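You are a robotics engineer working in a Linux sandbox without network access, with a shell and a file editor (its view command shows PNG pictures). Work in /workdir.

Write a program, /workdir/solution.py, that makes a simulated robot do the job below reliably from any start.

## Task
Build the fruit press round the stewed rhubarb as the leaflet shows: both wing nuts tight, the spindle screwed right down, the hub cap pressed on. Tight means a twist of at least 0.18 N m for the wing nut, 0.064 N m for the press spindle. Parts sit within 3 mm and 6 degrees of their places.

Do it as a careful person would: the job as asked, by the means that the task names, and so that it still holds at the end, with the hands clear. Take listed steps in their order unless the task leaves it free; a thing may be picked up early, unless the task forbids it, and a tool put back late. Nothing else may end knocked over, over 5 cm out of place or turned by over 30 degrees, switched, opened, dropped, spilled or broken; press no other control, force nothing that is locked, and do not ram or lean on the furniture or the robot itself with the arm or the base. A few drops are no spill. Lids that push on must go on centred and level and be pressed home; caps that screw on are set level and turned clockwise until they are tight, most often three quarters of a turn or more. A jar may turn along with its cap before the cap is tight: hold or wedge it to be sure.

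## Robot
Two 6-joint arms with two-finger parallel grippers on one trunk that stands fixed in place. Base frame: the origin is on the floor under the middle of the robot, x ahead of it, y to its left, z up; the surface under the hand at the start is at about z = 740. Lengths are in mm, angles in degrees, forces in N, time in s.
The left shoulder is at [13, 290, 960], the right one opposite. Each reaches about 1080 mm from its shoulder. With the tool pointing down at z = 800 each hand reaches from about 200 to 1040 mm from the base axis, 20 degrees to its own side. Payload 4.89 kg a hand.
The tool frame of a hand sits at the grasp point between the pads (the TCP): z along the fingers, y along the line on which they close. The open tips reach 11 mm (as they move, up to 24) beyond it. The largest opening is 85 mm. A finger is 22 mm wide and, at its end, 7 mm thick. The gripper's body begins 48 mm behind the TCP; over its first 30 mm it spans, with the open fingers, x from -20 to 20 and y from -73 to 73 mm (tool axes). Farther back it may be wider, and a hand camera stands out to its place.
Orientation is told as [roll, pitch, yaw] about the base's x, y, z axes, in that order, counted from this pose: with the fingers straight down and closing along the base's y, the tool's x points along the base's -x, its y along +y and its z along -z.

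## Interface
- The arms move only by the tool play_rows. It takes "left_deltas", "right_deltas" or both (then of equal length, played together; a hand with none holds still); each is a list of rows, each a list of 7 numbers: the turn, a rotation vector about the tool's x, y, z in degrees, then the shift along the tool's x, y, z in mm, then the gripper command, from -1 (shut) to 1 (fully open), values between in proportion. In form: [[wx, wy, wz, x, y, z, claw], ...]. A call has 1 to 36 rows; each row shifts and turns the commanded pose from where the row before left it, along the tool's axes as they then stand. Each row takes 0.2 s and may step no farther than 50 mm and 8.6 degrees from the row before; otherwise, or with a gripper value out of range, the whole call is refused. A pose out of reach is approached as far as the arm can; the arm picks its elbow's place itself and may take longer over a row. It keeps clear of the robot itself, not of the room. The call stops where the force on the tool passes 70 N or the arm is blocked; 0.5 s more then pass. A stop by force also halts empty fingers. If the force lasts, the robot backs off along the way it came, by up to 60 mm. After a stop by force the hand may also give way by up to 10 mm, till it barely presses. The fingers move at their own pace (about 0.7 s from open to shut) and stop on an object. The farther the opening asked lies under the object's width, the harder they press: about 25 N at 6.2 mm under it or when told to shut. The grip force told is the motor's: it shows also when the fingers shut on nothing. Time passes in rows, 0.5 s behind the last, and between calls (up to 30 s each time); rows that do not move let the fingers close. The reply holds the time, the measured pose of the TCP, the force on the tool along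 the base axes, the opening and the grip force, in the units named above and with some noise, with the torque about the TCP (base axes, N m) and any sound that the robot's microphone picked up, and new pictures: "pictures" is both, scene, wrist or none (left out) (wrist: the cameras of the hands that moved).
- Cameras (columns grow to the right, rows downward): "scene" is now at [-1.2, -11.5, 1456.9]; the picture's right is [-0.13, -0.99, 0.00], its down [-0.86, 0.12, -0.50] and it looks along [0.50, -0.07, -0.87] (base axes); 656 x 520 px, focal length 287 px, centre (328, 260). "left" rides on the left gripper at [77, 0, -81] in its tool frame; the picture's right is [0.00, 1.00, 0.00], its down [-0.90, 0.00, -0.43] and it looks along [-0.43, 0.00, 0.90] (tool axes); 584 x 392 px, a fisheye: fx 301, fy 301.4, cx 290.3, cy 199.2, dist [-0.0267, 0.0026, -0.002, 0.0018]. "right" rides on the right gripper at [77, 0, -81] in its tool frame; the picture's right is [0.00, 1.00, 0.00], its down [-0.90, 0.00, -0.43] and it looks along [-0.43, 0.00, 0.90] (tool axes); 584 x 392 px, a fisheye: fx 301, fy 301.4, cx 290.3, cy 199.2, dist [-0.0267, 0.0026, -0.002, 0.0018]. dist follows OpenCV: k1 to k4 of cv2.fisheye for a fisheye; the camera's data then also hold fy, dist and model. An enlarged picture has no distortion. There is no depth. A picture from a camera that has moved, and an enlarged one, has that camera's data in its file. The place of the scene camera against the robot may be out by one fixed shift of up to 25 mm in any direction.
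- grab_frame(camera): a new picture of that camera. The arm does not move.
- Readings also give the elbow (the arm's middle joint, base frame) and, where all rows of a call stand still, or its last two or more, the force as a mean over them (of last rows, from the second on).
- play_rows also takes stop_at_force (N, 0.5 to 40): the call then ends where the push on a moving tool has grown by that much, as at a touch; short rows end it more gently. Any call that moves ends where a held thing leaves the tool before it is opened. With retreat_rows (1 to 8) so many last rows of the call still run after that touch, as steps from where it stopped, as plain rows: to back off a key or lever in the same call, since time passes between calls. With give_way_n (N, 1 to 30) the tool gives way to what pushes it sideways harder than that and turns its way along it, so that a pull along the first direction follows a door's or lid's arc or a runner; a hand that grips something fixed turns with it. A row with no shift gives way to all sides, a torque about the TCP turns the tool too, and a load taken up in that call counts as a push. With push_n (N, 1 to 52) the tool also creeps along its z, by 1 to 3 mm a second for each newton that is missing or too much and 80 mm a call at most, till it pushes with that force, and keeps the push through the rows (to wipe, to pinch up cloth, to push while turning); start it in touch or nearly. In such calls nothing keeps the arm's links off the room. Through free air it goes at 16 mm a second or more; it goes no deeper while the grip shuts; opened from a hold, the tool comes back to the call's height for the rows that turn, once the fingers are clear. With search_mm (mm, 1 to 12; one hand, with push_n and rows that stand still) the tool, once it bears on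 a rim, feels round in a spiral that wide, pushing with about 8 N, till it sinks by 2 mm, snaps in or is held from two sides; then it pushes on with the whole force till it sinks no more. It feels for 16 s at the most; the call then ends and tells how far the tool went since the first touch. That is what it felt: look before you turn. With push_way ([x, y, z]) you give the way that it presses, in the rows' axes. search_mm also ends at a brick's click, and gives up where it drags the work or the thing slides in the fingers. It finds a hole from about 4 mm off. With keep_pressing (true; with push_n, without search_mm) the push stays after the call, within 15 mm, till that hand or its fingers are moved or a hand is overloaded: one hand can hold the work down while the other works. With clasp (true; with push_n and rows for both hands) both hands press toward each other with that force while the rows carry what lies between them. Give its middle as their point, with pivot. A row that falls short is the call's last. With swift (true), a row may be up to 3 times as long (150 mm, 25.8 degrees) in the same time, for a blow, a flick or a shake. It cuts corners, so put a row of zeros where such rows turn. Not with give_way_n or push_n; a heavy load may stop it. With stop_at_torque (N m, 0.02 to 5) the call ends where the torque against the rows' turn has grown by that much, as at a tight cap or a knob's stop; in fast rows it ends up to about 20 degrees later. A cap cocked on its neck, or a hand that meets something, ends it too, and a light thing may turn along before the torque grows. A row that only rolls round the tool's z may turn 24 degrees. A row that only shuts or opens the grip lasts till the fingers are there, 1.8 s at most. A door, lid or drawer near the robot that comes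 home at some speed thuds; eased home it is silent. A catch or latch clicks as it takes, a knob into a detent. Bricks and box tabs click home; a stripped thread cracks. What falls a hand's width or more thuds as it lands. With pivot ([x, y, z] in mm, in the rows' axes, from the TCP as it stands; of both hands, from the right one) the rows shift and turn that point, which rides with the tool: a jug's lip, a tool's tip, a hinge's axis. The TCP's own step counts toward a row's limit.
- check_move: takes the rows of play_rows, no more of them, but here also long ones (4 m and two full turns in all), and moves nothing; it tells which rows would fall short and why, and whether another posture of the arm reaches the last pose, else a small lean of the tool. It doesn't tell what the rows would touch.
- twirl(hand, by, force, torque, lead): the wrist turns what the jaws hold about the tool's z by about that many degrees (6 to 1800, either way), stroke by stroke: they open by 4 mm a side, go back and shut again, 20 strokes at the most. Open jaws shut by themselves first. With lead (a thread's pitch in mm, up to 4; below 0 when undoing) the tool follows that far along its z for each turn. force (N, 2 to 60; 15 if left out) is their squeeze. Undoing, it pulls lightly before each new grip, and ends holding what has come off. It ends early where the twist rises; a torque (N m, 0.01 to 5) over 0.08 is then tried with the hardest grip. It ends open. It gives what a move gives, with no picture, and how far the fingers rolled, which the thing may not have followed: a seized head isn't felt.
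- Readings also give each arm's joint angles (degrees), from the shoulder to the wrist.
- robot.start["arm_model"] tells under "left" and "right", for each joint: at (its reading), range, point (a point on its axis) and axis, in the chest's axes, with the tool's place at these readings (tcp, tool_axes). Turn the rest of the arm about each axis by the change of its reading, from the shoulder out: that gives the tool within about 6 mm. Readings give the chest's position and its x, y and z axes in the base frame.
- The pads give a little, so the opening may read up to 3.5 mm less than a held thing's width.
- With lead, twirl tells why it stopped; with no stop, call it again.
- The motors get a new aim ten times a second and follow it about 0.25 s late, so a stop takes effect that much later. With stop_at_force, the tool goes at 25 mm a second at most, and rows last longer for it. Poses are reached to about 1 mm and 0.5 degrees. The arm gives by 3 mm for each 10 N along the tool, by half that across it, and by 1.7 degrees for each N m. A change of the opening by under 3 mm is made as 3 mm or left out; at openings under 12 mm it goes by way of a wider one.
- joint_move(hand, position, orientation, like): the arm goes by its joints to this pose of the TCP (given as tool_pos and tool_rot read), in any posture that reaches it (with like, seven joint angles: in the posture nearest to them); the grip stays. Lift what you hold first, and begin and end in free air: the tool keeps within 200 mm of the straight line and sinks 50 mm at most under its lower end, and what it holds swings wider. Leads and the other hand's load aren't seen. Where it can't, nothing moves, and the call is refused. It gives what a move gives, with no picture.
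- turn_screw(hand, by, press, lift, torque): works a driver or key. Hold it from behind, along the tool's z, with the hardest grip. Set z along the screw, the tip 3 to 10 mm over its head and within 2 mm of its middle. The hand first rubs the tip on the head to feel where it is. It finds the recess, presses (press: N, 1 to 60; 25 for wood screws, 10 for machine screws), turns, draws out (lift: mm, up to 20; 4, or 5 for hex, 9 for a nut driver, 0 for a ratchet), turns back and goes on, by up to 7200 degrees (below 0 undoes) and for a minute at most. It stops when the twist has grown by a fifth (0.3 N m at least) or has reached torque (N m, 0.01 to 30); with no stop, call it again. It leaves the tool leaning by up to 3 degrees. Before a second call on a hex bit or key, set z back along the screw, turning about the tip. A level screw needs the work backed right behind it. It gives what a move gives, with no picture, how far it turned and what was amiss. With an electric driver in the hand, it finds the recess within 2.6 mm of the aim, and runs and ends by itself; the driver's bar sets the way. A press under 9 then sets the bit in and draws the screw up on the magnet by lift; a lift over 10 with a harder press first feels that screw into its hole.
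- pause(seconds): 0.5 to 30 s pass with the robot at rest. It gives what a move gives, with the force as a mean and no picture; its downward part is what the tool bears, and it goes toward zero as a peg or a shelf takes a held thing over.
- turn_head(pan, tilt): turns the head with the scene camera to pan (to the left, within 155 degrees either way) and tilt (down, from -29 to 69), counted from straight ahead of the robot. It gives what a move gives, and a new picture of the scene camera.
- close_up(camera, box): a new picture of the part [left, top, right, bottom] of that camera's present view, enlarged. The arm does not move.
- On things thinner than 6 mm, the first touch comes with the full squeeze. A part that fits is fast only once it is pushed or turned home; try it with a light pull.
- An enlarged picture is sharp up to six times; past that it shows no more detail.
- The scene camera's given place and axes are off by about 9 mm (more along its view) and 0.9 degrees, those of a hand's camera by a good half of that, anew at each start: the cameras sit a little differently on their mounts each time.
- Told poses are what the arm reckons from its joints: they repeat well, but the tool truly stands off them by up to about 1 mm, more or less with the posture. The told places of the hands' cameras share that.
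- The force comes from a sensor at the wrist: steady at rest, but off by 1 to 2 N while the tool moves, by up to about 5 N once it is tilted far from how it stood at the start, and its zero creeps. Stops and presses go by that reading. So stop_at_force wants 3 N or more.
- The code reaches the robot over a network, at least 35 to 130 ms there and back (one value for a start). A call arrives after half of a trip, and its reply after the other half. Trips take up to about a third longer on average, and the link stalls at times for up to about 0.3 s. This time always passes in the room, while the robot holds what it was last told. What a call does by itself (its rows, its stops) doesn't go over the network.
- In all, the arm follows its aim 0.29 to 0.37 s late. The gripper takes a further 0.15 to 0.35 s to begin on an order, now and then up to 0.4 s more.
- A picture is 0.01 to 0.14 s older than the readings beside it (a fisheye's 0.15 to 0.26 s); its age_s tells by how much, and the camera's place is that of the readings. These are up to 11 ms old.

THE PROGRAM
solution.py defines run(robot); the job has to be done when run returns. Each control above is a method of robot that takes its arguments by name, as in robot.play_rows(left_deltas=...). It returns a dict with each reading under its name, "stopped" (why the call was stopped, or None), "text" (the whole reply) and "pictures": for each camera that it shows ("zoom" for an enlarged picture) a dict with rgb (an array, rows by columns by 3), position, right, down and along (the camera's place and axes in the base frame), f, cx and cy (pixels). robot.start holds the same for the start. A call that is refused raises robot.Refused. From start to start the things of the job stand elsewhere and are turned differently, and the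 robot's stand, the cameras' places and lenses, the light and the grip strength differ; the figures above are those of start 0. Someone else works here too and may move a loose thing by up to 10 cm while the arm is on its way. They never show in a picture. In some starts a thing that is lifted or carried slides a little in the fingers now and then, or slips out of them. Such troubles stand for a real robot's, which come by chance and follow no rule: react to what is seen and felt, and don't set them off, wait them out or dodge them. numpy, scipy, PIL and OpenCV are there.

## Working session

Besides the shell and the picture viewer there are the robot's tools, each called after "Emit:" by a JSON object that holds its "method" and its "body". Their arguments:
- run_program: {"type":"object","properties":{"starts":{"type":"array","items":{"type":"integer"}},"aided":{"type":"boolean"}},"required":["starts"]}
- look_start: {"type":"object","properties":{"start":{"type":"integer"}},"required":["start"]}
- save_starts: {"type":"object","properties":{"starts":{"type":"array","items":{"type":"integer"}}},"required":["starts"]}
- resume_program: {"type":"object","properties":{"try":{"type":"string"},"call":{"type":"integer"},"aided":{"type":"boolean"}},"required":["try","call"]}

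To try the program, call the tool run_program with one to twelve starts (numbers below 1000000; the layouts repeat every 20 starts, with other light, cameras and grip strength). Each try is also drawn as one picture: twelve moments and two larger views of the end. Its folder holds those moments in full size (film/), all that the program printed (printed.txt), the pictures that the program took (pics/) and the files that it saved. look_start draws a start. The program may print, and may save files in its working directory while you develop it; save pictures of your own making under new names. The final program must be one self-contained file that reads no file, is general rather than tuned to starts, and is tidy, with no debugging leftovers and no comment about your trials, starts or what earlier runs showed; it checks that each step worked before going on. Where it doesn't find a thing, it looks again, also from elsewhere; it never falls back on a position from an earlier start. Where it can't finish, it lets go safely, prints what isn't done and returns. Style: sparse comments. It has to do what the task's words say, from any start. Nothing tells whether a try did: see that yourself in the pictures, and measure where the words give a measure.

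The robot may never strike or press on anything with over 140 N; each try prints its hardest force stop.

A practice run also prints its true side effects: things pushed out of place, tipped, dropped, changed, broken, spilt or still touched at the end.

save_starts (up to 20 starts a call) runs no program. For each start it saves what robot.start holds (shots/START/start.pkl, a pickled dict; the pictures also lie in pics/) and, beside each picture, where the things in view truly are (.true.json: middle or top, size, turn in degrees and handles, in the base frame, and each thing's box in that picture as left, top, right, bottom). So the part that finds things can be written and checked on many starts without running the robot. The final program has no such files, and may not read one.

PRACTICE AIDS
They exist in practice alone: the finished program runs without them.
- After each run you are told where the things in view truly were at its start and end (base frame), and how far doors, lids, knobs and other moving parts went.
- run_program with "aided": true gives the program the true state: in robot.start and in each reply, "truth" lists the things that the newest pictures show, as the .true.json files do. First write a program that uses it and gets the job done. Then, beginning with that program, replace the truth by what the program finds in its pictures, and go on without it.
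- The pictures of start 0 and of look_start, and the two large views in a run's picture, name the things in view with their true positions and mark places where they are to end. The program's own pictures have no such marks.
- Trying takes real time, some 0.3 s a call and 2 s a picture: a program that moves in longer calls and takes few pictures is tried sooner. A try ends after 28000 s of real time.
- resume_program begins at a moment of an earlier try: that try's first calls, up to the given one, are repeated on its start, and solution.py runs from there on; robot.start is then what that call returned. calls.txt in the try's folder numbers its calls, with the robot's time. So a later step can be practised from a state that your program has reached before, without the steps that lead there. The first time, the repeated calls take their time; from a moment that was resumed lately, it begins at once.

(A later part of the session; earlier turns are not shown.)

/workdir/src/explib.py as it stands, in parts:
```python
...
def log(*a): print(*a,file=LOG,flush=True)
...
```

View /workdir/pics/a.png

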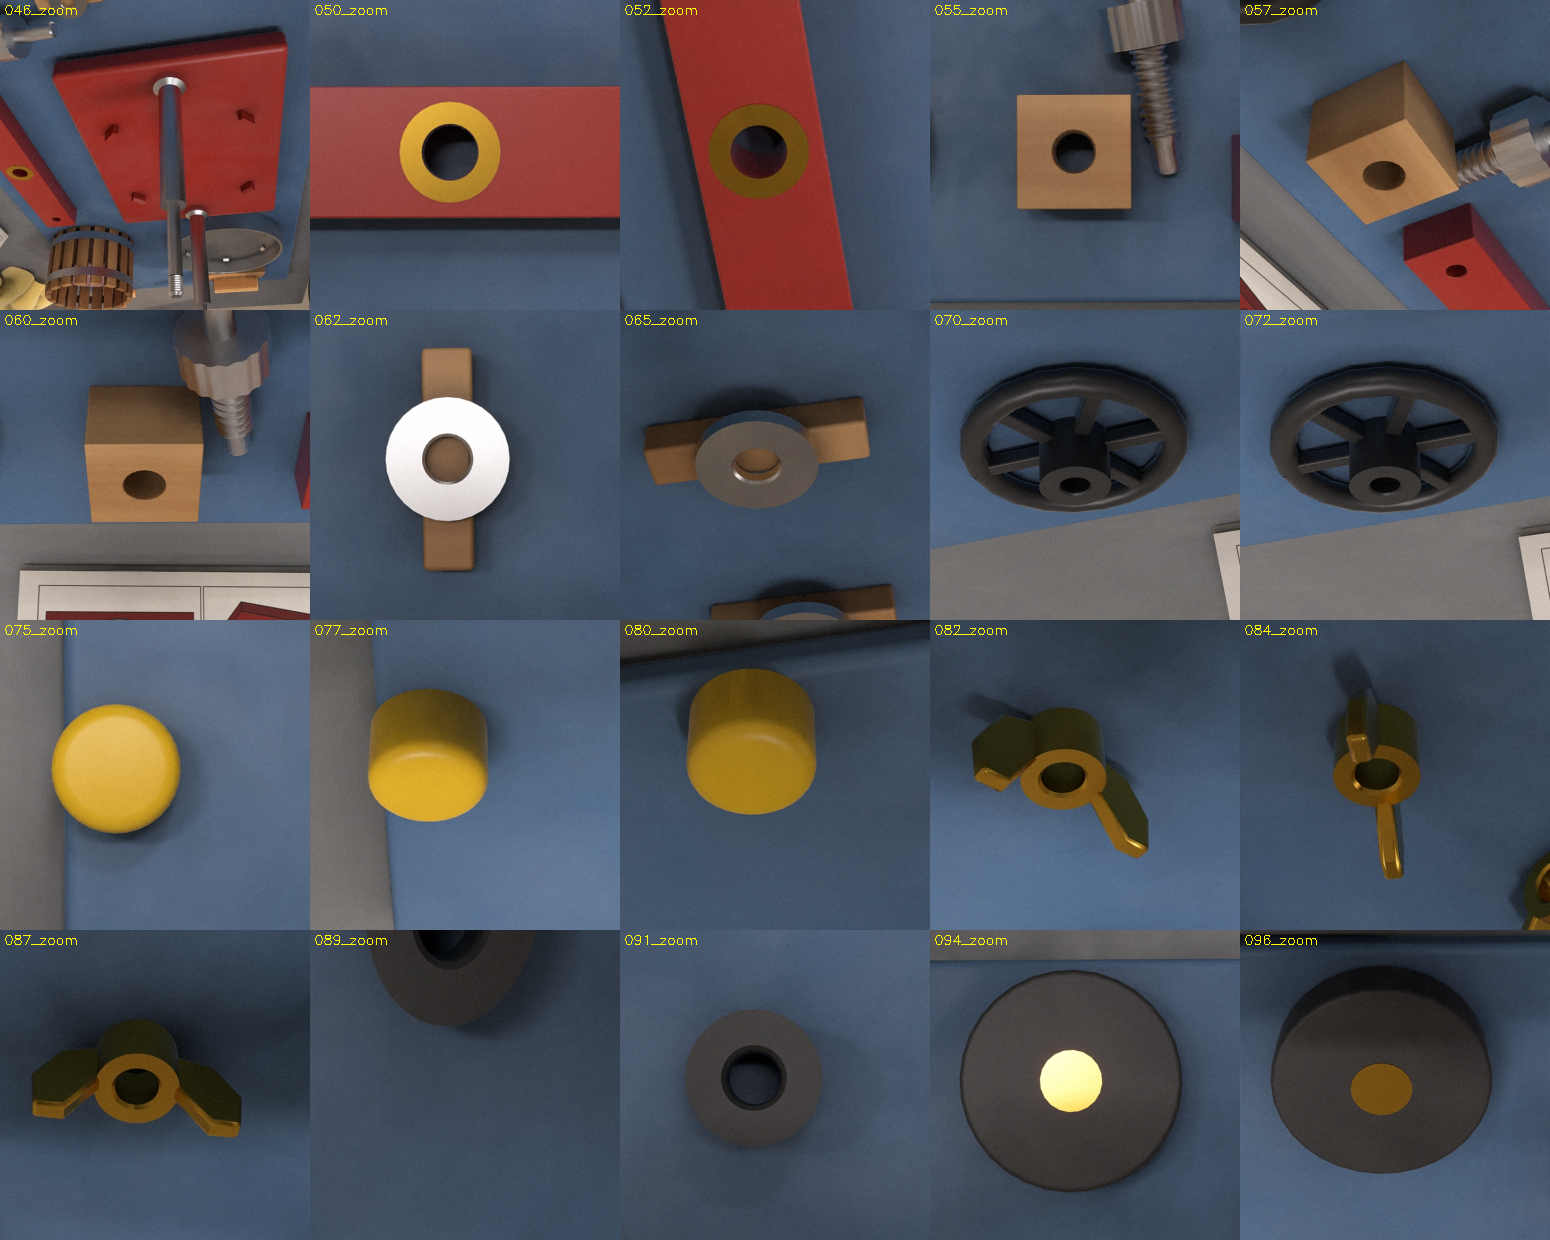

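View /workdir/pics/b.png

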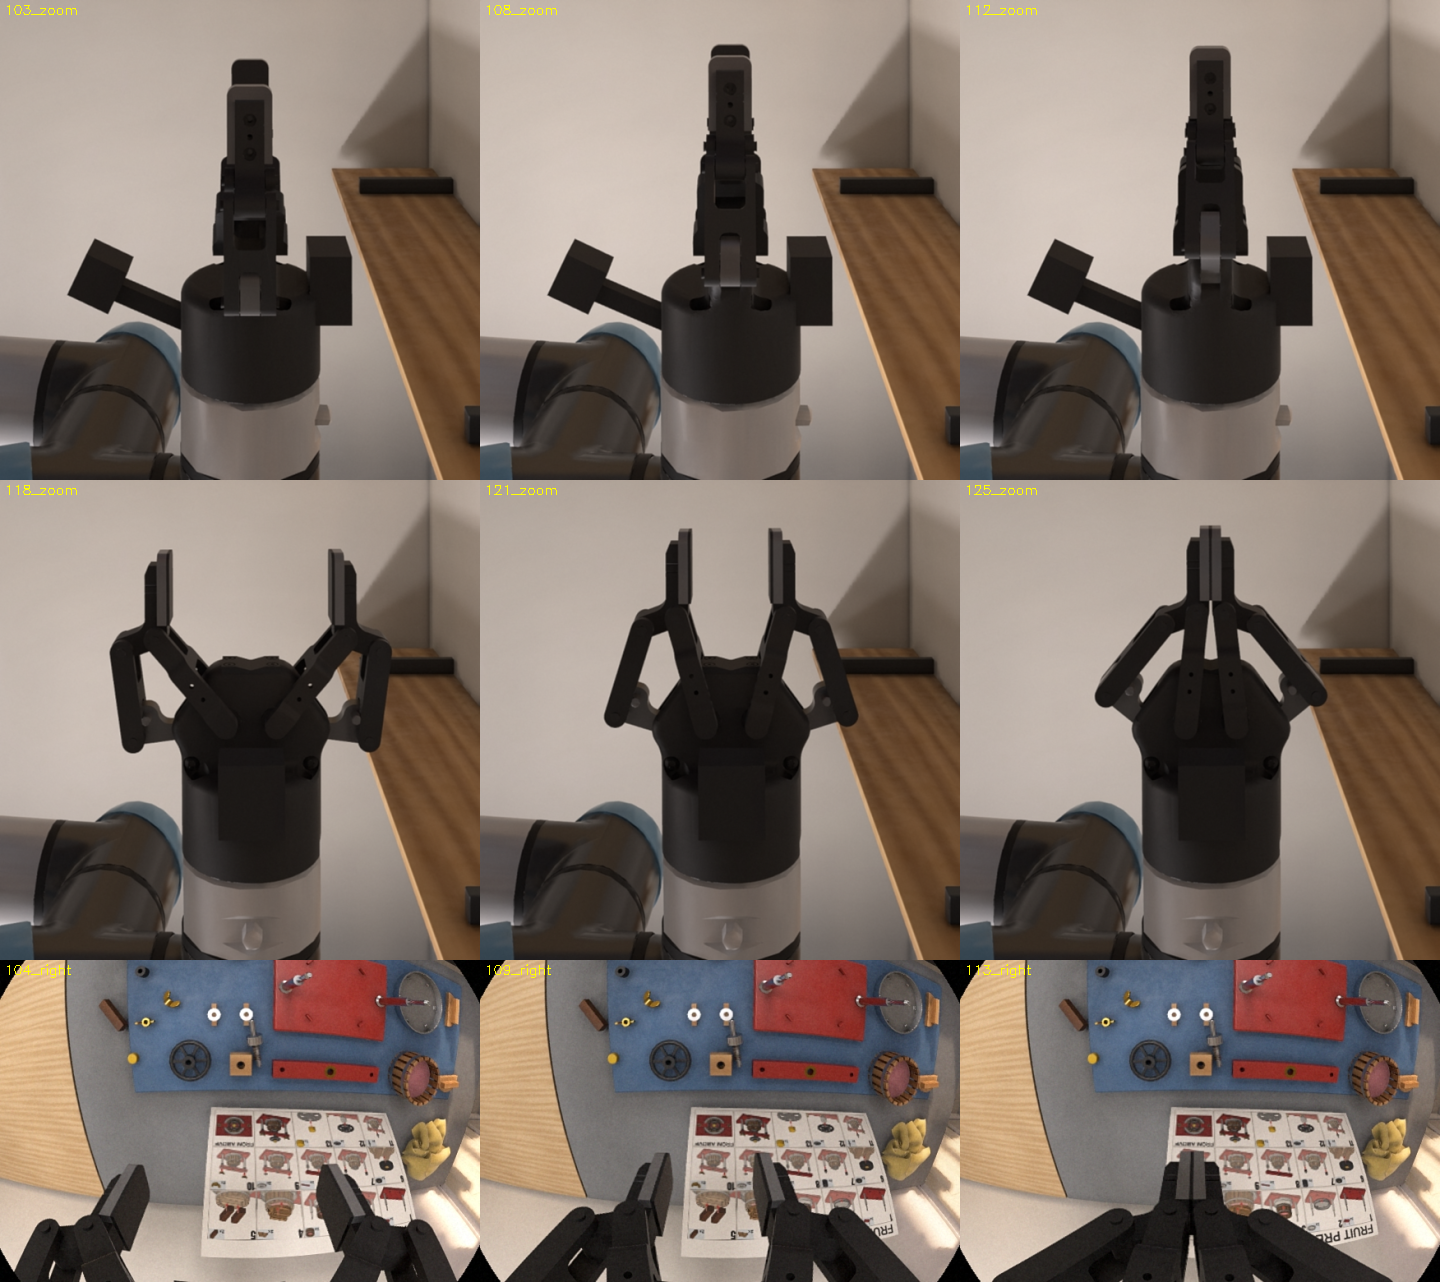

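```bash
cd /workdir
cat > src/10_geometry.py <<'EOF'
"""Builds the fruit press of the leaflet with two arms and their hand cameras."""
import itertools

import cv2
import numpy as np
from scipy.spatial.transform import Rotation

UP = np.array([0.0, 0.0, 1.0])
DOWN = np.diag([-1.0, 1.0, -1.0])


# ---------------------------------------------------------------- geometry

def rot(axis, degrees):
    axis = np.eye(3)['xyz'.index(axis)] if isinstance(axis, str) else unit(axis)
    x, y, z = axis
    k = np.array([[0, -z, y], [z, 0, -x], [-y, x, 0]])
    a = np.radians(degrees)
    return np.eye(3) + np.sin(a) * k + (1 - np.cos(a)) * k @ k


def unit(v):
    v = np.asarray(v, float)
    return v / np.maximum(np.linalg.norm(v, axis=-1, keepdims=True), 1e-12)


def pose(p=(0, 0, 0), R=None):
    T = np.eye(4)
    T[:3, 3] = p
    if R is not None:
        T[:3, :3] = R
    return T


def flat(x, y, z, yaw=0.0):
    return pose((x, y, z), rot('z', yaw))


def inv(T):
    return pose(-T[:3, :3].T @ T[:3, 3], T[:3, :3].T)


def apply(T, P):
    return np.asarray(P, float) @ T[:3, :3].T + T[:3, 3]


def shifted(T, d):
    return pose(T[:3, 3] + d, T[:3, :3])


def rotvec(R):
    return Rotation.from_matrix(R).as_rotvec(degrees=True)


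def from_rotvec(v):
    return rot(v, np.linalg.norm(v)) if np.any(v) else np.eye(3)


def angle_between(a, b):
    return np.degrees(np.arccos(np.clip(unit(a) @ unit(b), -1, 1)))


def wrap(a, period=360.0):
    return (a + period / 2) % period - period / 2


def heading(v):
    return np.degrees(np.arctan2(v[1], v[0]))


def yaw_of(T):
    return heading(T[:3, 0])


def tilt_of(T):
    return angle_between(T[:3, 2], UP)


def swing(a, b):
    """The smallest rotation that takes direction a to direction b."""
    axis = np.cross(a, b)
    return rot(axis, angle_between(a, b)) if np.linalg.norm(axis) > 1e-9 else np.eye(3)


def line_samples(a, b, spacing):
    length = np.linalg.norm(b - a)
    n = max(1, int(round(length / spacing)))
    inset = min(0.3, 1.0 / length)
    s = inset + (1 - 2 * inset) * (np.arange(n) + 0.5) / n
    return a + s[:, None] * (b - a), np.tile((b - a) / length, (n, 1))


class Prism:
    """A convex polygon (anticlockwise, in x and y) drawn out from z0 to z1."""

    def __init__(self, polygon, z0, z1, at=None, drawn=True):
        at = np.eye(4) if at is None else at
        polygon = np.asarray(polygon, float)
        n = len(polygon)
        self.corners = apply(at, np.vstack([np.c_[polygon, np.full(n, z)] for z in (z0, z1)]))
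        side = np.roll(polygon, -1, 0) - polygon
        normals = np.vstack([unit(np.c_[side[:, 1], -side[:, 0], np.zeros(n)]), -UP, UP])
        self.normals = normals @ at[:3, :3].T
        self.offsets = np.sum(self.normals * self.corners[list(range(n)) + [0, n]], 1)
        self.lines = [line for i in range(n) for line in (
            (i, (i + 1) % n, i, n), (n + i, n + (i + 1) % n, i, n + 1), (i, n + i, i, (i - 1) % n))]
        self.drawn = drawn

    def distance(self, P):
        return (P @ self.normals.T - self.offsets).max(-1)

    def crossed(self, P, eye):
        height = P @ self.normals.T - self.offsets + 0.2
        rate = (eye - P) @ self.normals.T
        t = -height / np.where(np.abs(rate) < 1e-9, 1e-9, rate)
        return np.where(rate < 0, t, 0).max(1).clip(0) < np.where(rate >= 0, t, 1).min(1).clip(None, 1)

    def edges(self, eye, spacing):
        facing = self.normals @ eye > self.offsets
        for a, b, f, g in self.lines:
            sharp = self.normals[f] @ self.normals[g] < 0.5
            if facing[f] != facing[g] or (facing[f] and sharp):
                yield line_samples(self.corners[a], self.corners[b], spacing)


def box(x, y, z0, z1, at=None, drawn=True):
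    return Prism([(x[0], y[0]), (x[1], y[0]), (x[1], y[1]), (x[0], y[1])], z0, z1, at, drawn)


class Tube:
    """A cylinder along z, with or without a bore; marks are further (radius, z) circles on it."""

    def __init__(self, radius, z0, z1, bore=0.0, xy=(0, 0), marks=(), drawn=True):
        self.radius, self.bore, self.z0, self.z1 = radius, bore, z0, z1
        self.origin = np.array([*xy, 0.0])
        self.circles = [(r, z) for r in (radius, bore) if r for z in (z0, z1)] + list(marks)
        a = np.arange(16) * np.pi / 8
        ring = radius * np.c_[np.cos(a), np.sin(a)]
        self.corners = np.vstack([np.c_[ring, np.full(16, z)] for z in (z0, z1)]) + self.origin
        self.drawn = drawn

    def distance(self, P):
        r = np.linalg.norm((P - self.origin)[..., :2], axis=-1)
        across = np.maximum(r - self.radius, self.bore - r if self.bore else -np.inf)
        along = np.maximum(self.z0 - P[..., 2], P[..., 2] - self.z1)
        return np.hypot(across.clip(0), along.clip(0)) + np.maximum(across, along).clip(None, 0)

    def crossed(self, P, eye):
        ray, P = eye - P, P - self.origin
        a = np.sum(ray[:, :2] ** 2, 1) + 1e-9
        b = np.sum(ray[:, :2] * P[:, :2], 1) / a

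        def within(radius):
            half = np.sqrt((b * b - (np.sum(P[:, :2] ** 2, 1) - radius ** 2) / a).clip(0))
            return -b - half, -b + half

        rise = np.where(np.abs(ray[:, 2]) < 1e-9, 1e-9, ray[:, 2])
        ends = np.sort([(self.z0 + 0.2 - P[:, 2]) / rise, (self.z1 - 0.2 - P[:, 2]) / rise], 0)
        enter, leave = within(self.radius - 0.2)
        enter, leave = np.maximum(enter, ends[0]).clip(0), np.minimum(leave, ends[1]).clip(None, 1)
        if not self.bore:
            return enter < leave
        hollow = within(self.bore + 0.2)
        return (enter < leave) & ((enter < hollow[0]) | (leave > hollow[1]))

    def edges(self, eye, spacing):
        for radius, z in self.circles:
            yield circle_samples(self.origin + z * UP, radius, spacing)
        eye = eye - self.origin
        reach = np.hypot(eye[0], eye[1])
        if reach > self.radius + 1 and self.z1 - self.z0 > 3:
            for sign in (-1, 1):
                a = np.arctan2(eye[1], eye[0]) + sign * np.arccos(self.radius / reach)
                foot = self.origin + self.radius * np.array([np.cos(a), np.sin(a), 0])
                yield line_samples(foot + self.z0 * UP, foot + self.z1 * UP, spacing)


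def circle_samples(centre, radius, spacing):
    n = max(16, int(2 * np.pi * radius / spacing))
    a = 2 * np.pi * np.arange(n) / n
    c, s, o = np.cos(a), np.sin(a), np.zeros(n)
    return centre + radius * np.c_[c, s, o], np.c_[-s, c, o]


class Shape:
    """Solids, and circles (x, y, z, radius) that show on them."""

    def __init__(self, solids, circles=(), spacing=1.5):
        self.solids, self.circles, self.spacing = solids, circles, spacing
        self.corners = np.vstack([s.corners for s in solids])
        self.middle = (self.corners.min(0) + self.corners.max(0)) / 2
        self.reach = np.linalg.norm(self.corners - self.middle, axis=1).max()

    def distance(self, P):
        return np.min([s.distance(P) for s in self.solids], 0)

    def hides(self, P, eye):
        ray = unit(eye - P)
        near = np.linalg.norm(np.cross(self.middle - P, ray), axis=1) < self.reach
        hidden = np.zeros(len(P), bool)
        if near.any():
            hidden[near] = np.any([s.crossed(P[near], eye) for s in self.solids], 0)
        return hidden

    def edges(self, eye):
        """Points and tangents of the edges that an eye sees."""
        found = [e for s in self.solids if s.drawn for e in s.edges(eye, self.spacing)]
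        found += [circle_samples(np.array(c[:3], float), c[3], self.spacing) for c in self.circles]
        P, tangent = np.vstack([e[0] for e in found]), np.vstack([e[1] for e in found])
        seen = ~self.hides(P, eye)
        return P[seen], tangent[seen]
EOF
cat > src/30_vision.py <<'EOF'


# ---------------------------------------------------------------- seeing

class View:
    """A picture of a hand camera. The mount correction of its arm applies on every use."""

    def __init__(self, picture, tool, mount, blockers=()):
        self.rgb = picture['rgb']
        self.image = cv2.GaussianBlur(self.rgb.astype(np.float32), (0, 0), 0.9)
        self.tool, self.mount, self.blockers = tool, mount, list(blockers)
        u, _, vt = np.linalg.svd(np.c_[picture['right'], picture['down'], picture['along']])
        self.in_tool = inv(tool) @ pose(picture['position'], u @ vt)
        self.f = np.array([picture['f'], picture.get('fy', picture['f'])])
        self.centre = np.array([picture['cx'], picture['cy']]) - 0.5
        self.dist = picture['dist'] if picture.get('model') == 'fisheye' else None
        self.size = np.array(self.rgb.shape[1::-1])

    @property
    def frame(self):
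        return self.tool @ self.mount @ self.in_tool

    @property
    def eye(self):
        return self.frame[:3, 3]

    def project(self, P):
        c = apply(inv(self.frame), P)
        if self.dist is None:
            return self.centre + self.f * c[..., :2] / c[..., 2:].clip(1e-3)
        r = np.linalg.norm(c[..., :2], axis=-1, keepdims=True).clip(1e-9)
        theta = np.arctan2(r, c[..., 2:])
        bent = theta * (1 + sum(k * theta ** (2 * i + 2) for i, k in enumerate(self.dist)))
        return self.centre + self.f * c[..., :2] / r * bent

    def scale(self, p):
        """Pixels to a millimetre at the point p."""
        return self.f[0] / np.linalg.norm(p - self.eye)

    def shows(self, P, margin=3):
        uv = self.project(P)
        seen = np.all((uv > margin) & (uv < self.size - 1 - margin), 1)
        for shape, T in self.blockers:
            back = inv(T)
            seen &= ~shape.hides(apply(back, P), apply(back, self.eye))
        return seen

    def sample(self, uv, image=None):
        uv = np.asarray(uv, np.float32)
        grid = uv if uv.ndim == 3 else uv[None]
        image = self.image if image is None else image
        out = cv2.remap(image, grid[..., 0], grid[..., 1], cv2.INTER_LINEAR, borderMode=cv2.BORDER_REPLICATE)
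        return out if uv.ndim == 3 else out[0]

    def outline(self, shape, T):
        """Visible edge points, their pixels, normals, and the pixels moved along these for each mm."""
        P, tangent = shape.edges(apply(inv(T), self.eye))
        P, tangent = apply(T, P), tangent @ T[:3, :3].T
        uv = self.project(P)
        slope = np.stack([self.project(P + 0.1 * e) - uv for e in np.eye(3)], -1) / 0.1
        along = np.einsum('nij,nj->ni', slope, tangent)
        keep = self.shows(P) & (np.linalg.norm(along, axis=1) > 0.25 * self.scale(T[:3, 3]))
        normal = unit(along[keep][:, ::-1] * [1, -1])
        return P[keep], uv[keep], normal, slope[keep]

    def edge_offsets(self, uv, normal, reach):
        """How far along each normal the likeliest edge lies, and how clear it is (0 to 1)."""
        step = max(1.0, reach / 10)
        n = int(np.ceil(reach / step)) + 2
        s = np.arange(-n, n + 1) * step
        along = normal[:, ::-1] * [1, -1]
        line = uv[:, None] + s[None, :, None] * normal[:, None]
        profile = np.mean([self.sample(line + k * along[:, None]) for k in (-3, -1.5, 0, 1.5, 3)], 0)
        level = profile.mean(2)
        rise = np.linalg.norm(profile[:, 2:] - profile[:, :-2], axis=2) / (level[:, 1:-1] + 40)
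        left, mid, right = rise[:, :-2], rise[:, 1:-1], rise[:, 2:]
        clear = ((mid - 0.025) / (mid + 0.06)).clip(0) * (mid >= left) * (mid > right)
        best = np.argmax(clear * np.exp(-0.5 * (s[2:-2] / (0.7 * reach)) ** 2), 1)
        i = np.arange(len(uv))
        a, b, c = left[i, best], mid[i, best], right[i, best]
        between = (0.5 * (a - c) / np.minimum(a - 2 * b + c, -1e-9)).clip(-0.5, 0.5)
        return s[2:-2][best] + step * between, clear[i, best]


def nudged(T, d, centre):
    """T shifted by d[:3] and turned by d[3:] (radians) about a centre."""
    R = from_rotvec(np.degrees(d[3:]))
    return pose(centre + d[:3] + R @ (T[:3, 3] - centre), R @ T[:3, :3])


def edge_terms(view, shape, T, reach):
    """Edge points, mm of edge shift for each mm of their motion, the shifts seen, and weights."""
    P, uv, normal, slope = view.outline(shape, T)
    if len(P) == 0:
        return np.zeros((0, 3)), np.zeros((0, 3)), np.zeros(0), np.zeros(0)
    scale = view.scale(apply(T, shape.middle))
    offset, clear = view.edge_offsets(uv, normal, max(2.0, reach * scale))
    return P, np.einsum('ni,nij->nj', normal, slope) / scale, offset / scale, clear


def robust_step(J, miss, weight, stiffness, strain, reach):
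    """Least squares with Cauchy weights, under springs that are already strained."""
    d = np.zeros(J.shape[1])
    for k in range(5):
        width = reach * (0.6, 0.4, 0.3, 0.25, 0.25)[k]
        w = weight / (1 + ((miss - J @ d) / width) ** 2)
        d = np.linalg.solve(J.T @ (J * w[:, None]) + stiffness, J.T @ (w * miss) - stiffness @ strain)
    return d


def fit(views, shape, T, slack, reaches=(2.5, 1.6, 1.0, 0.7), axes=np.eye(3), anchor=None):
    """Refines a pose on the edges. slack: how far it may shift (mm) and turn (degrees) on the axes."""
    anchor = T if anchor is None else anchor
    frame = np.kron(np.eye(2), axes)
    stiffness = frame @ np.diag(np.r_[slack[:3], np.radians(slack[3:])] ** -2.0) @ frame.T
    for reach in reaches:
        centre = apply(T, shape.middle)
        P, pull, miss, weight = map(np.concatenate, zip(*[edge_terms(v, shape, T, reach) for v in views]))
        strain = np.r_[centre - apply(anchor, shape.middle), np.radians(rotvec(T[:3, :3] @ anchor[:3, :3].T))]
        J = np.c_[pull, np.cross(P - centre, pull)]
        T = nudged(T, robust_step(J, miss, weight, stiffness, strain, reach), centre)
    return T, support(views, shape, T)


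def support(views, shape, T, within=0.5):
    """The share of the visible edges that the pictures bear out."""
    hits = []
    for view in views:
        near = max(within, 1.0 / view.scale(T[:3, 3]))
        _, _, miss, clear = edge_terms(view, shape, T, near * 1.3)
        hits.append((np.abs(miss) < near) * (clear * 3).clip(0, 1))
    hits = np.concatenate(hits)
    return hits.sum() / max(len(hits), 25)


def search(view, shape, poses, shifts, blur):
    """The best of the poses under each of the shifts (rows of mm), by the edges met; blur in mm."""
    sigma = max(1.0, blur * view.scale(poses[0][:3, 3]))
    image = cv2.GaussianBlur(view.image, (0, 0), sigma)
    gain = sigma / (image.mean(2, keepdims=True) + 40) / 8
    gx, gy = cv2.Sobel(image, -1, 1, 0) * gain, cv2.Sobel(image, -1, 0, 1) * gain
    tensor = np.dstack([(gx * gx).sum(2), 2 * (gx * gy).sum(2), (gy * gy).sum(2)])
    found = []
    for T in poses:
        _, uv, normal, slope = (a[::max(1, len(a) // 250)] for a in view.outline(shape, T))
        if len(uv) < 10:
            continue
        t = view.sample(uv[None] + np.einsum('nij,sj->sni', slope, shifts), tensor)
        nx, ny = normal.T
        across = t[..., 0] * nx * nx + t[..., 1] * nx * ny + t[..., 2] * ny * ny
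        strength = np.sqrt((2.5 * across - 1.5 * (t[..., 0] + t[..., 2])).clip(0))
        score = (strength / (strength + 0.04)).mean(1)
        found.append((score.max(), shifted(T, shifts[score.argmax()])))
    return sorted(found, key=lambda f: -f[0])


def grid(reach, step, a=(1, 0, 0), b=(0, 1, 0)):
    s = np.arange(-reach, reach + 1e-6, step)
    return np.array([i * np.asarray(a, float) + j * np.asarray(b, float) for i in s for j in s])


def calibrate(mount, sights, reaches=(2.5, 1.6, 1.0, 0.7, 0.6)):
    """Fits a camera's mount, in place, together with the level things [shape, pose, views] it saw."""
    n = len(sights)
    slack = np.r_[np.tile([50, 50, 20, 0.002, 0.002, 1], n), [6, 6, 6], [0.012] * 3]
    for reach in reaches:
        rows = []
        for i, (shape, T, views) in enumerate(sights):
            for view in views:
                P, pull, miss, weight = edge_terms(view, shape, T, reach)
                J = np.zeros((len(P), 6 * n + 6))
                J[:, 6 * i:6 * i + 6] = np.c_[pull, np.cross(P - T[:3, 3], pull)]
                local, lever = pull @ view.tool[:3, :3], apply(inv(view.tool), P) - LENS
                J[:, -6:] = -np.c_[local, np.cross(lever, local)]
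                rows.append((J, miss, weight))
        strain = np.zeros(6 * n + 6)
        strain[-6:] = np.r_[apply(mount, LENS) - LENS, np.radians(rotvec(mount[:3, :3]))]
        for i, (_, T, _) in enumerate(sights):
            strain[6 * i + 3:6 * i + 6] = np.cross(UP, T[:3, 2])
        d = robust_step(*map(np.concatenate, zip(*rows)), np.diag(slack ** -2.0), strain, reach)
        mount[:] = nudged(mount, d[-6:], LENS)
        for i, sight in enumerate(sights):
            sight[1] = nudged(sight[1], d[6 * i:6 * i + 6], sight[1][:3, 3])
EOF
cat > dev.py <<'EOF'
import glob,pickle,sys,os
import numpy as np, cv2
np.set_printoptions(precision=2,suppress=True,linewidth=170)
def load(*names):
    g={}
    for f in sorted(glob.glob('/workdir/src/[0-9]*.py')):
        if not names or any(os.path.basename(f).startswith(n) for n in names): exec(compile(open(f).read(),f,'exec'),g)
    return g
def overlay(view,items,color=(0,255,0)):
    im=view.rgb[...,::-1].copy()
    for shape,T in items:
        _,uv,_,_=view.outline(shape,T)
        for u in uv: cv2.circle(im,(int(round(u[0]*8)),int(round(u[1]*8))),6,color,-1,cv2.LINE_AA,3)
    return im
def sheet(ims,path,cols=3,w=500):
    ims=[cv2.resize(i,(w,int(i.shape[0]*w/i.shape[1])),interpolation=cv2.INTER_AREA) for i in ims]
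    h=max(i.shape[0] for i in ims); ims=[np.pad(i,((0,h-i.shape[0]),(0,0),(0,0))) for i in ims]
    while len(ims)%cols: ims.append(np.zeros_like(ims[0]))
    cv2.imwrite(path,np.vstack([np.hstack(ims[i:i+cols]) for i in range(0,len(ims),cols)]))
EOF
cat > t_cal.py <<'EOF'
from dev import *
globals().update(load('10','30')); 
import builtins
LENS=np.array([77.,0,-81]); calibrate.__globals__['LENS']=LENS
S=pickle.load(open('runs/006_start0/shots.pkl','rb'))
M={'left':np.eye(4),'right':np.eye(4)}
def tool(r,h): return pose(r[h+'_tool_pos'],Rotation.from_euler('xyz',r[h+'_tool_rot'],degrees=True).as_matrix()@DOWN)
V={}
for s in S:
    v=View(s,tool(s['read'],s['hand']),M[s['hand']]); V.setdefault(s['tag'],[]).append(v)
if __name__=='__main__':
    for t in V: print(t,V[t][0].in_tool[:3,3],rotvec(V[t][0].in_tool[:3,:3]),V[t][0].centre,V[t][0].f)
    washer=Shape([Tube(12,0,3,5)],spacing=1)
    beam=Shape([box((-118,118),(-17,17),0,20)],[(0,0,20,13),(0,0,20,7),(100,0,20,4.7),(-100,0,20,4.7)])
    pad=Shape([Tube(29,0,14,marks=[(8,14)])])
    stand=Shape([box((-20,20),(-20,20),0,35)],[(0,0,35,7.7)])
    sights=[[washer,flat(395,-290,757),V['washer']],[beam,flat(500,-60,749,90),V['beam']+V['base']+V['stand'][1:2]],[pad,flat(254,-248,749),V['pad']],[stand,flat(490,-240,749),V['stand']]]
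    for sh,T,vs in sights:
        for v in vs:
            f=search(v,sh,[T],grid(12,.7),.5); print(f[0][0].round(2),f[0][1][:3,3]-T[:3,3],v.eye) if f else 0
    calibrate(M['right'],sights,(8,8,6,6,4,4,3,2.5,1.6,1,.7,.6))
    print(apply(M['right'],LENS)-LENS,rotvec(M['right'][:3,:3]))
    ims=[]
    for sh,T,vs in sights:
        print(T[:3,3],yaw_of(T),[round(support([v],sh,T),2) for v in vs]); ims+=[overlay(v,[(sh,T)]) for v in vs[:3]]
    sheet(ims,'pics/a.png',4,380)
EOF
python3 t_cal.py
```

```text
Traceback (most recent call last):
  File "/workdir/t_cal.py", line 10, in <module>
    v=View(s,tool(s['read'],s['hand']),M[s['hand']]); V.setdefault(s['tag'],[]).append(v)
             ~~~~^^^^^^^^^^^^^^^^^^^^^
  File "/workdir/t_cal.py", line 7, in tool
    def tool(r,h): return pose(r[h+'_tool_pos'],Rotation.from_euler('xyz',r[h+'_tool_rot'],degrees=True).as_matrix()@DOWN)
                               ~^^^^^^^^^^^^^^^
KeyError: 'left_tool_pos'
```

View /workdir/pics/a.png

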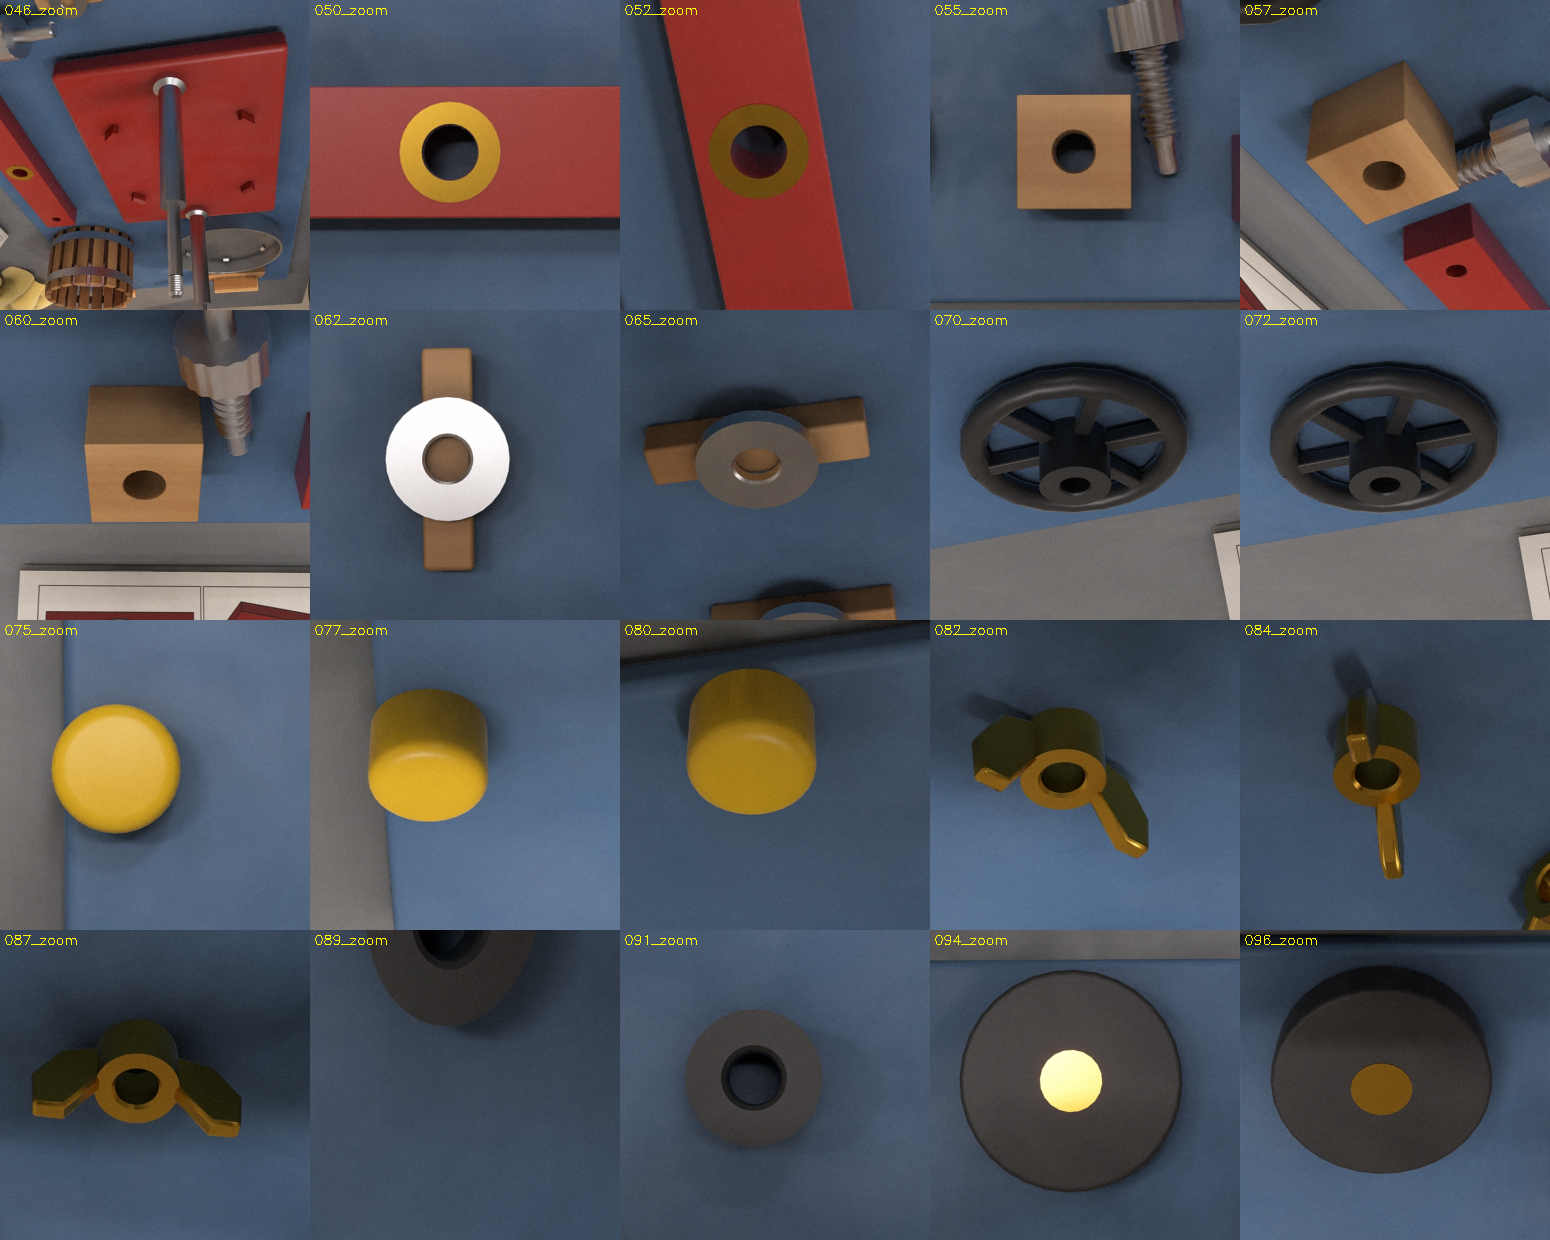

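```bash
cd /workdir; python3 - <<'EOF'
s=open('t_cal.py').read()
s=s.replace("""    v=View(s,tool(s['read'],s['hand']),M[s['hand']])""","""    v=View(s,camT(s)@inv(IT[s['hand']]),M[s['hand']])""")
s=s.replace("V={}","""def camT(c):
    u,_,vt=np.linalg.svd(np.c_[c['right'],c['down'],c['along']]); return pose(c['position'],u@vt)
st=pickle.load(open('shots/0/start.pkl','rb'))
IT={h:inv(tool(st,h))@camT(st['pictures'][h]) for h in M}
V={}""")
s=s.replace("    for t in V: print(t,V[t][0].in_tool[:3,3],rotvec(V[t][0].in_tool[:3,:3]),V[t][0].centre,V[t][0].f)","    for v in V['collar']+V['nut']: print(v.tool[:3,3],v.centre,v.f)")
open('t_cal.py','w').write(s)
EOF
python3 t_cal.py
```

```text
[ 392.85 -429.17  848.69] [ 116.7 1302.4] [1340.6 1340.6]
[ 328.63 -430.3   853.42] [285.5 296.7] [2178.6 2178.6]
[ 383.79 -456.57  851.05] [ 93.  465.7] [1761.7 1761.7]
[ 392.98 -466.96  849.79] [294.3 300.7] [1913.8 1913.8]
[ 392.85 -429.07  848.56] [265.6 538.5] [1642.1 1642.1]
0.93 [-0.8 -3.6  0. ] [ 394.9 -289.3  958.4]
0.69 [ 3.4 -1.5  0. ] [ 369.9 -428.9  899.5]
0.72 [-3.6 -0.8  0. ] [ 324.4 -168.2  898.5]
0.89 [-0.8 -4.3  0. ] [ 499.8  -59.1 1068.7]
0.86 [ 4.1 -1.5  0. ] [ 482.8 -161.1 1051.1]
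0.77 [-0.1 -5.   0. ] [ 354.6  -59.1 1200. ]
0.8 [-0.1 -5.7  0. ] [  73.4  -59.6 1085.1]
0.75 [ 4.1 -2.9  0. ] [ 188.6 -256.1 1106.2]
0.81 [ 2.7 -2.9  0. ] [ 401.  -392.1  946. ]
0.85 [-0.8 -3.6  0. ] [ 254.7 -247.5  979.5]
0.8 [-0.8 -3.6  0. ] [ 138.9 -247.4  938.6]
0.89 [-0.8 -3.6  0. ] [ 490.8 -239.1 1018.8]
0.61 [ 1.3 -5.   0. ] [ 401.  -392.1  946. ]
0.7 [-4.3 -3.6  0. ] [ 313.8 -240.8  946.7]
[-1.91  1.94 -0.54] [-0.39  0.29 -0.12]
[ 395.2  -290.01  757.09] 0.054774779002843776 [np.float32(0.96), np.float32(0.97), np.float32(0.97)]
[499.93 -60.   747.63] 90.11902987854245 [np.float32(0.96), np.float32(0.98), np.float32(0.99), np.float32(0.77), np.float32(0.9), np.float32(0.67)]
[ 254.07 -248.1   747.86] -0.12965472478421347 [np.float32(1.0), np.float32(0.69)]
[ 489.96 -240.1   745.92] 0.16210310950642995 [np.float32(1.0), np.float32(0.83), np.float32(0.88)]
```

View /workdir/pics/a.png

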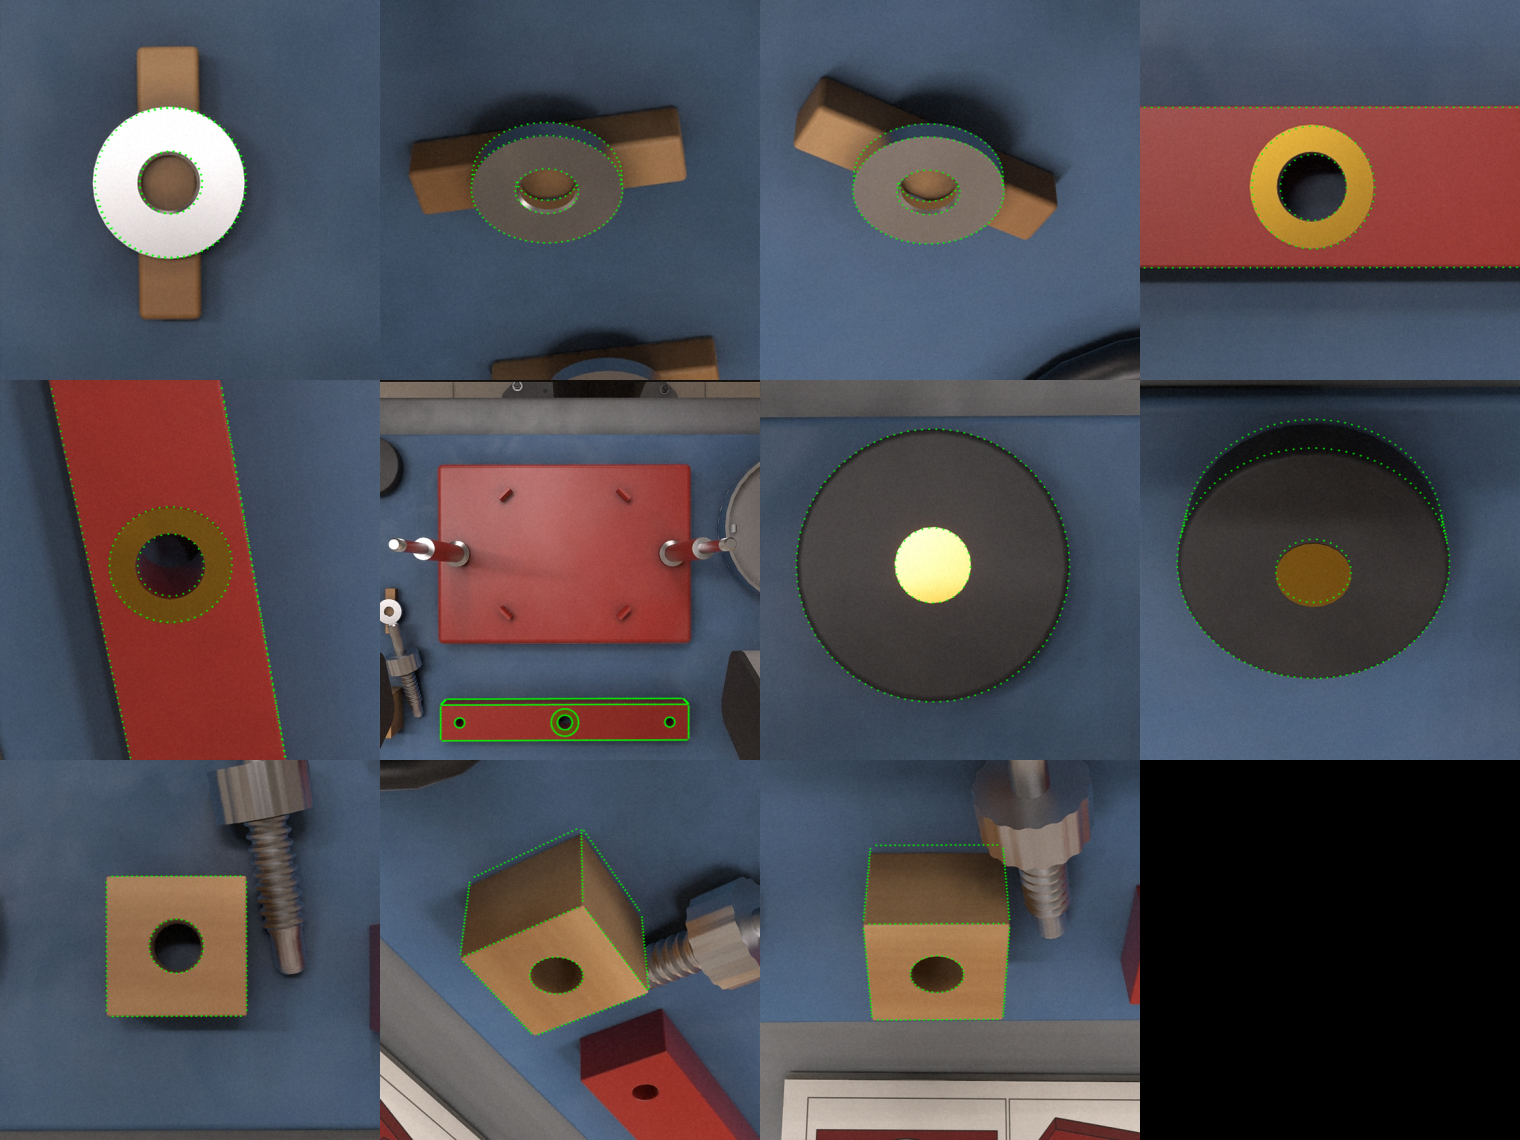

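```bash
cd /workdir; cat > t_shape.py <<'EOF'
from t_cal import *
from scipy.optimize import minimize
M['right'][:]=nudged(np.eye(4),np.r_[-1.91,1.94,-0.54,np.radians([-0.39,0.29,-0.12])],LENS)
def tens(v,blur):
    sigma=max(0.7,blur*v.scale(v.P0))
    im=cv2.GaussianBlur(v.image,(0,0),sigma); gain=sigma/(im.mean(2,keepdims=True)+40)/8
    gx,gy=cv2.Sobel(im,-1,1,0)*gain,cv2.Sobel(im,-1,0,1)*gain
    return np.dstack([(gx*gx).sum(2),2*(gx*gy).sum(2),(gy*gy).sum(2)])
def shapefit(build,p0,views,blurs=(1.2,.5,.2),steps=(3,1.2,.5),fixed=()):
    p=dict(p0)
    for v in views: v.P0=build(**p)[1][:3,3]
    for blur,st in zip(blurs,steps):
        ts=[tens(v,blur) for v in views]
        def sc(p):
            sh,T=build(**p); tot=[]
            for v,t in zip(views,ts):
                _,uv,n,_=v.outline(sh,T)
                if not len(uv): continue
                t=v.sample(uv,t); s=np.sqrt((t[:,0]*n[:,0]**2+t[:,1]*n[:,0]*n[:,1]+t[:,2]*n[:,1]**2).clip(0)); tot.append(s/(s+.05))
            return np.concatenate(tot).mean()
        for it in range(2):
            for k in p:
                if k in fixed: continue
                c=p[k]+np.linspace(-st,st,11)/(1+it)
                p[k]=float(c[np.argmax([sc({**p,k:x}) for x in c])])
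    print({k:round(x,2) for k,x in p.items()},round(sc(p),3))
    return p
if __name__=='__main__':
    ims=[]
    def run(build,p0,views,show=2,**kw):
        p=shapefit(build,p0,views,**kw); ims.extend(overlay(v,[build(**p)]) for v in views[:show]); return p
    def base(x,y,yaw,L,W,h,d,rf,hf,rp,hs,rs,ht):
        so=[box((-L,L),(-W,W),0,h)]
        for s in(-1,1): so+=[Tube(rf,h,hf,xy=(s*d,0)),Tube(rp,hf,hs,xy=(s*d,0)),Tube(rs,hs,ht,xy=(s*d,0))]
        return Shape(so,spacing=2.5),flat(x,y,749,yaw)
    run(base,dict(x=355,y=-60,yaw=90,L=120,W=85,h=16,d=100,rf=12,hf=20,rp=8,hs=112,rs=4,ht=168),V['post']+V['stud'][1:]+V['base']+V['stud'][:1],show=6,blurs=(3,1.2,.5,.2),steps=(10,3,1.2,.5))
    run(lambda x,y,r,h:(Shape([Tube(r,0,h)],spacing=1),flat(x,y,749)),dict(x=472,y=-460,r=11,h=16),V['cap'][1:]+V['cap'][:1],steps=(5,1.2,.5))
    run(lambda x,y,r,h,b:(Shape([Tube(r,0,h,b)],spacing=1),flat(x,y,749)),dict(x=295,y=-430,r=11,h=24,b=4.6),V['collar'],show=0,fixed=('h',),steps=(1,.5,.3))
    run(lambda x,y,r,h,b,R,R2,zr:(Shape([Tube(r,0,h,b),Tube(R,zr-.3,zr+.3,R2)],spacing=1.5),flat(x,y,749)),dict(x=485,y=-340,r=13,h=22,b=5.5,R=44.5,R2=35.5,zr=4.5),V['wheel'])
    run(lambda x,y,z,L,W,h:(Shape([box((-L,L),(-W,W),0,h),Tube(12,h,h+3,4.7)],spacing=1),flat(x,y,z)),dict(x=395,y=-290,z=749,L=22,W=5,h=8),V['washer'][1:]+V['washer'][:1])
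    sheet(ims,'pics/a.png',4,380)
EOF
time python3 t_shape.py
```

```text
{'x': 339.74, 'y': -60.26, 'yaw': 90.18, 'L': 119.56, 'W': 84.34, 'h': 21.02, 'd': 99.78, 'rf': 1.55, 'hf': 13.95, 'rp': -3.64, 'hs': 123.17, 'rs': -4.06, 'ht': 171.04} 0.647
{'x': 472.0, 'y': -459.95, 'r': 10.93, 'h': 13.48} 0.763
{'x': 295.2, 'y': -430.32, 'r': 11.0, 'h': 24, 'b': 5.19} 0.629
{'x': 484.12, 'y': -339.6, 'r': 12.88, 'h': 22.44, 'b': 5.26, 'R': 43.53, 'R2': 31.45, 'zr': 3.27} 0.532
{'x': 395.24, 'y': -290.07, 'z': 749.1, 'L': 21.93, 'W': 4.78, 'h': 7.88} 0.725
real	0m24.900s
user	0m24.241s
sys	0m0.551s
```

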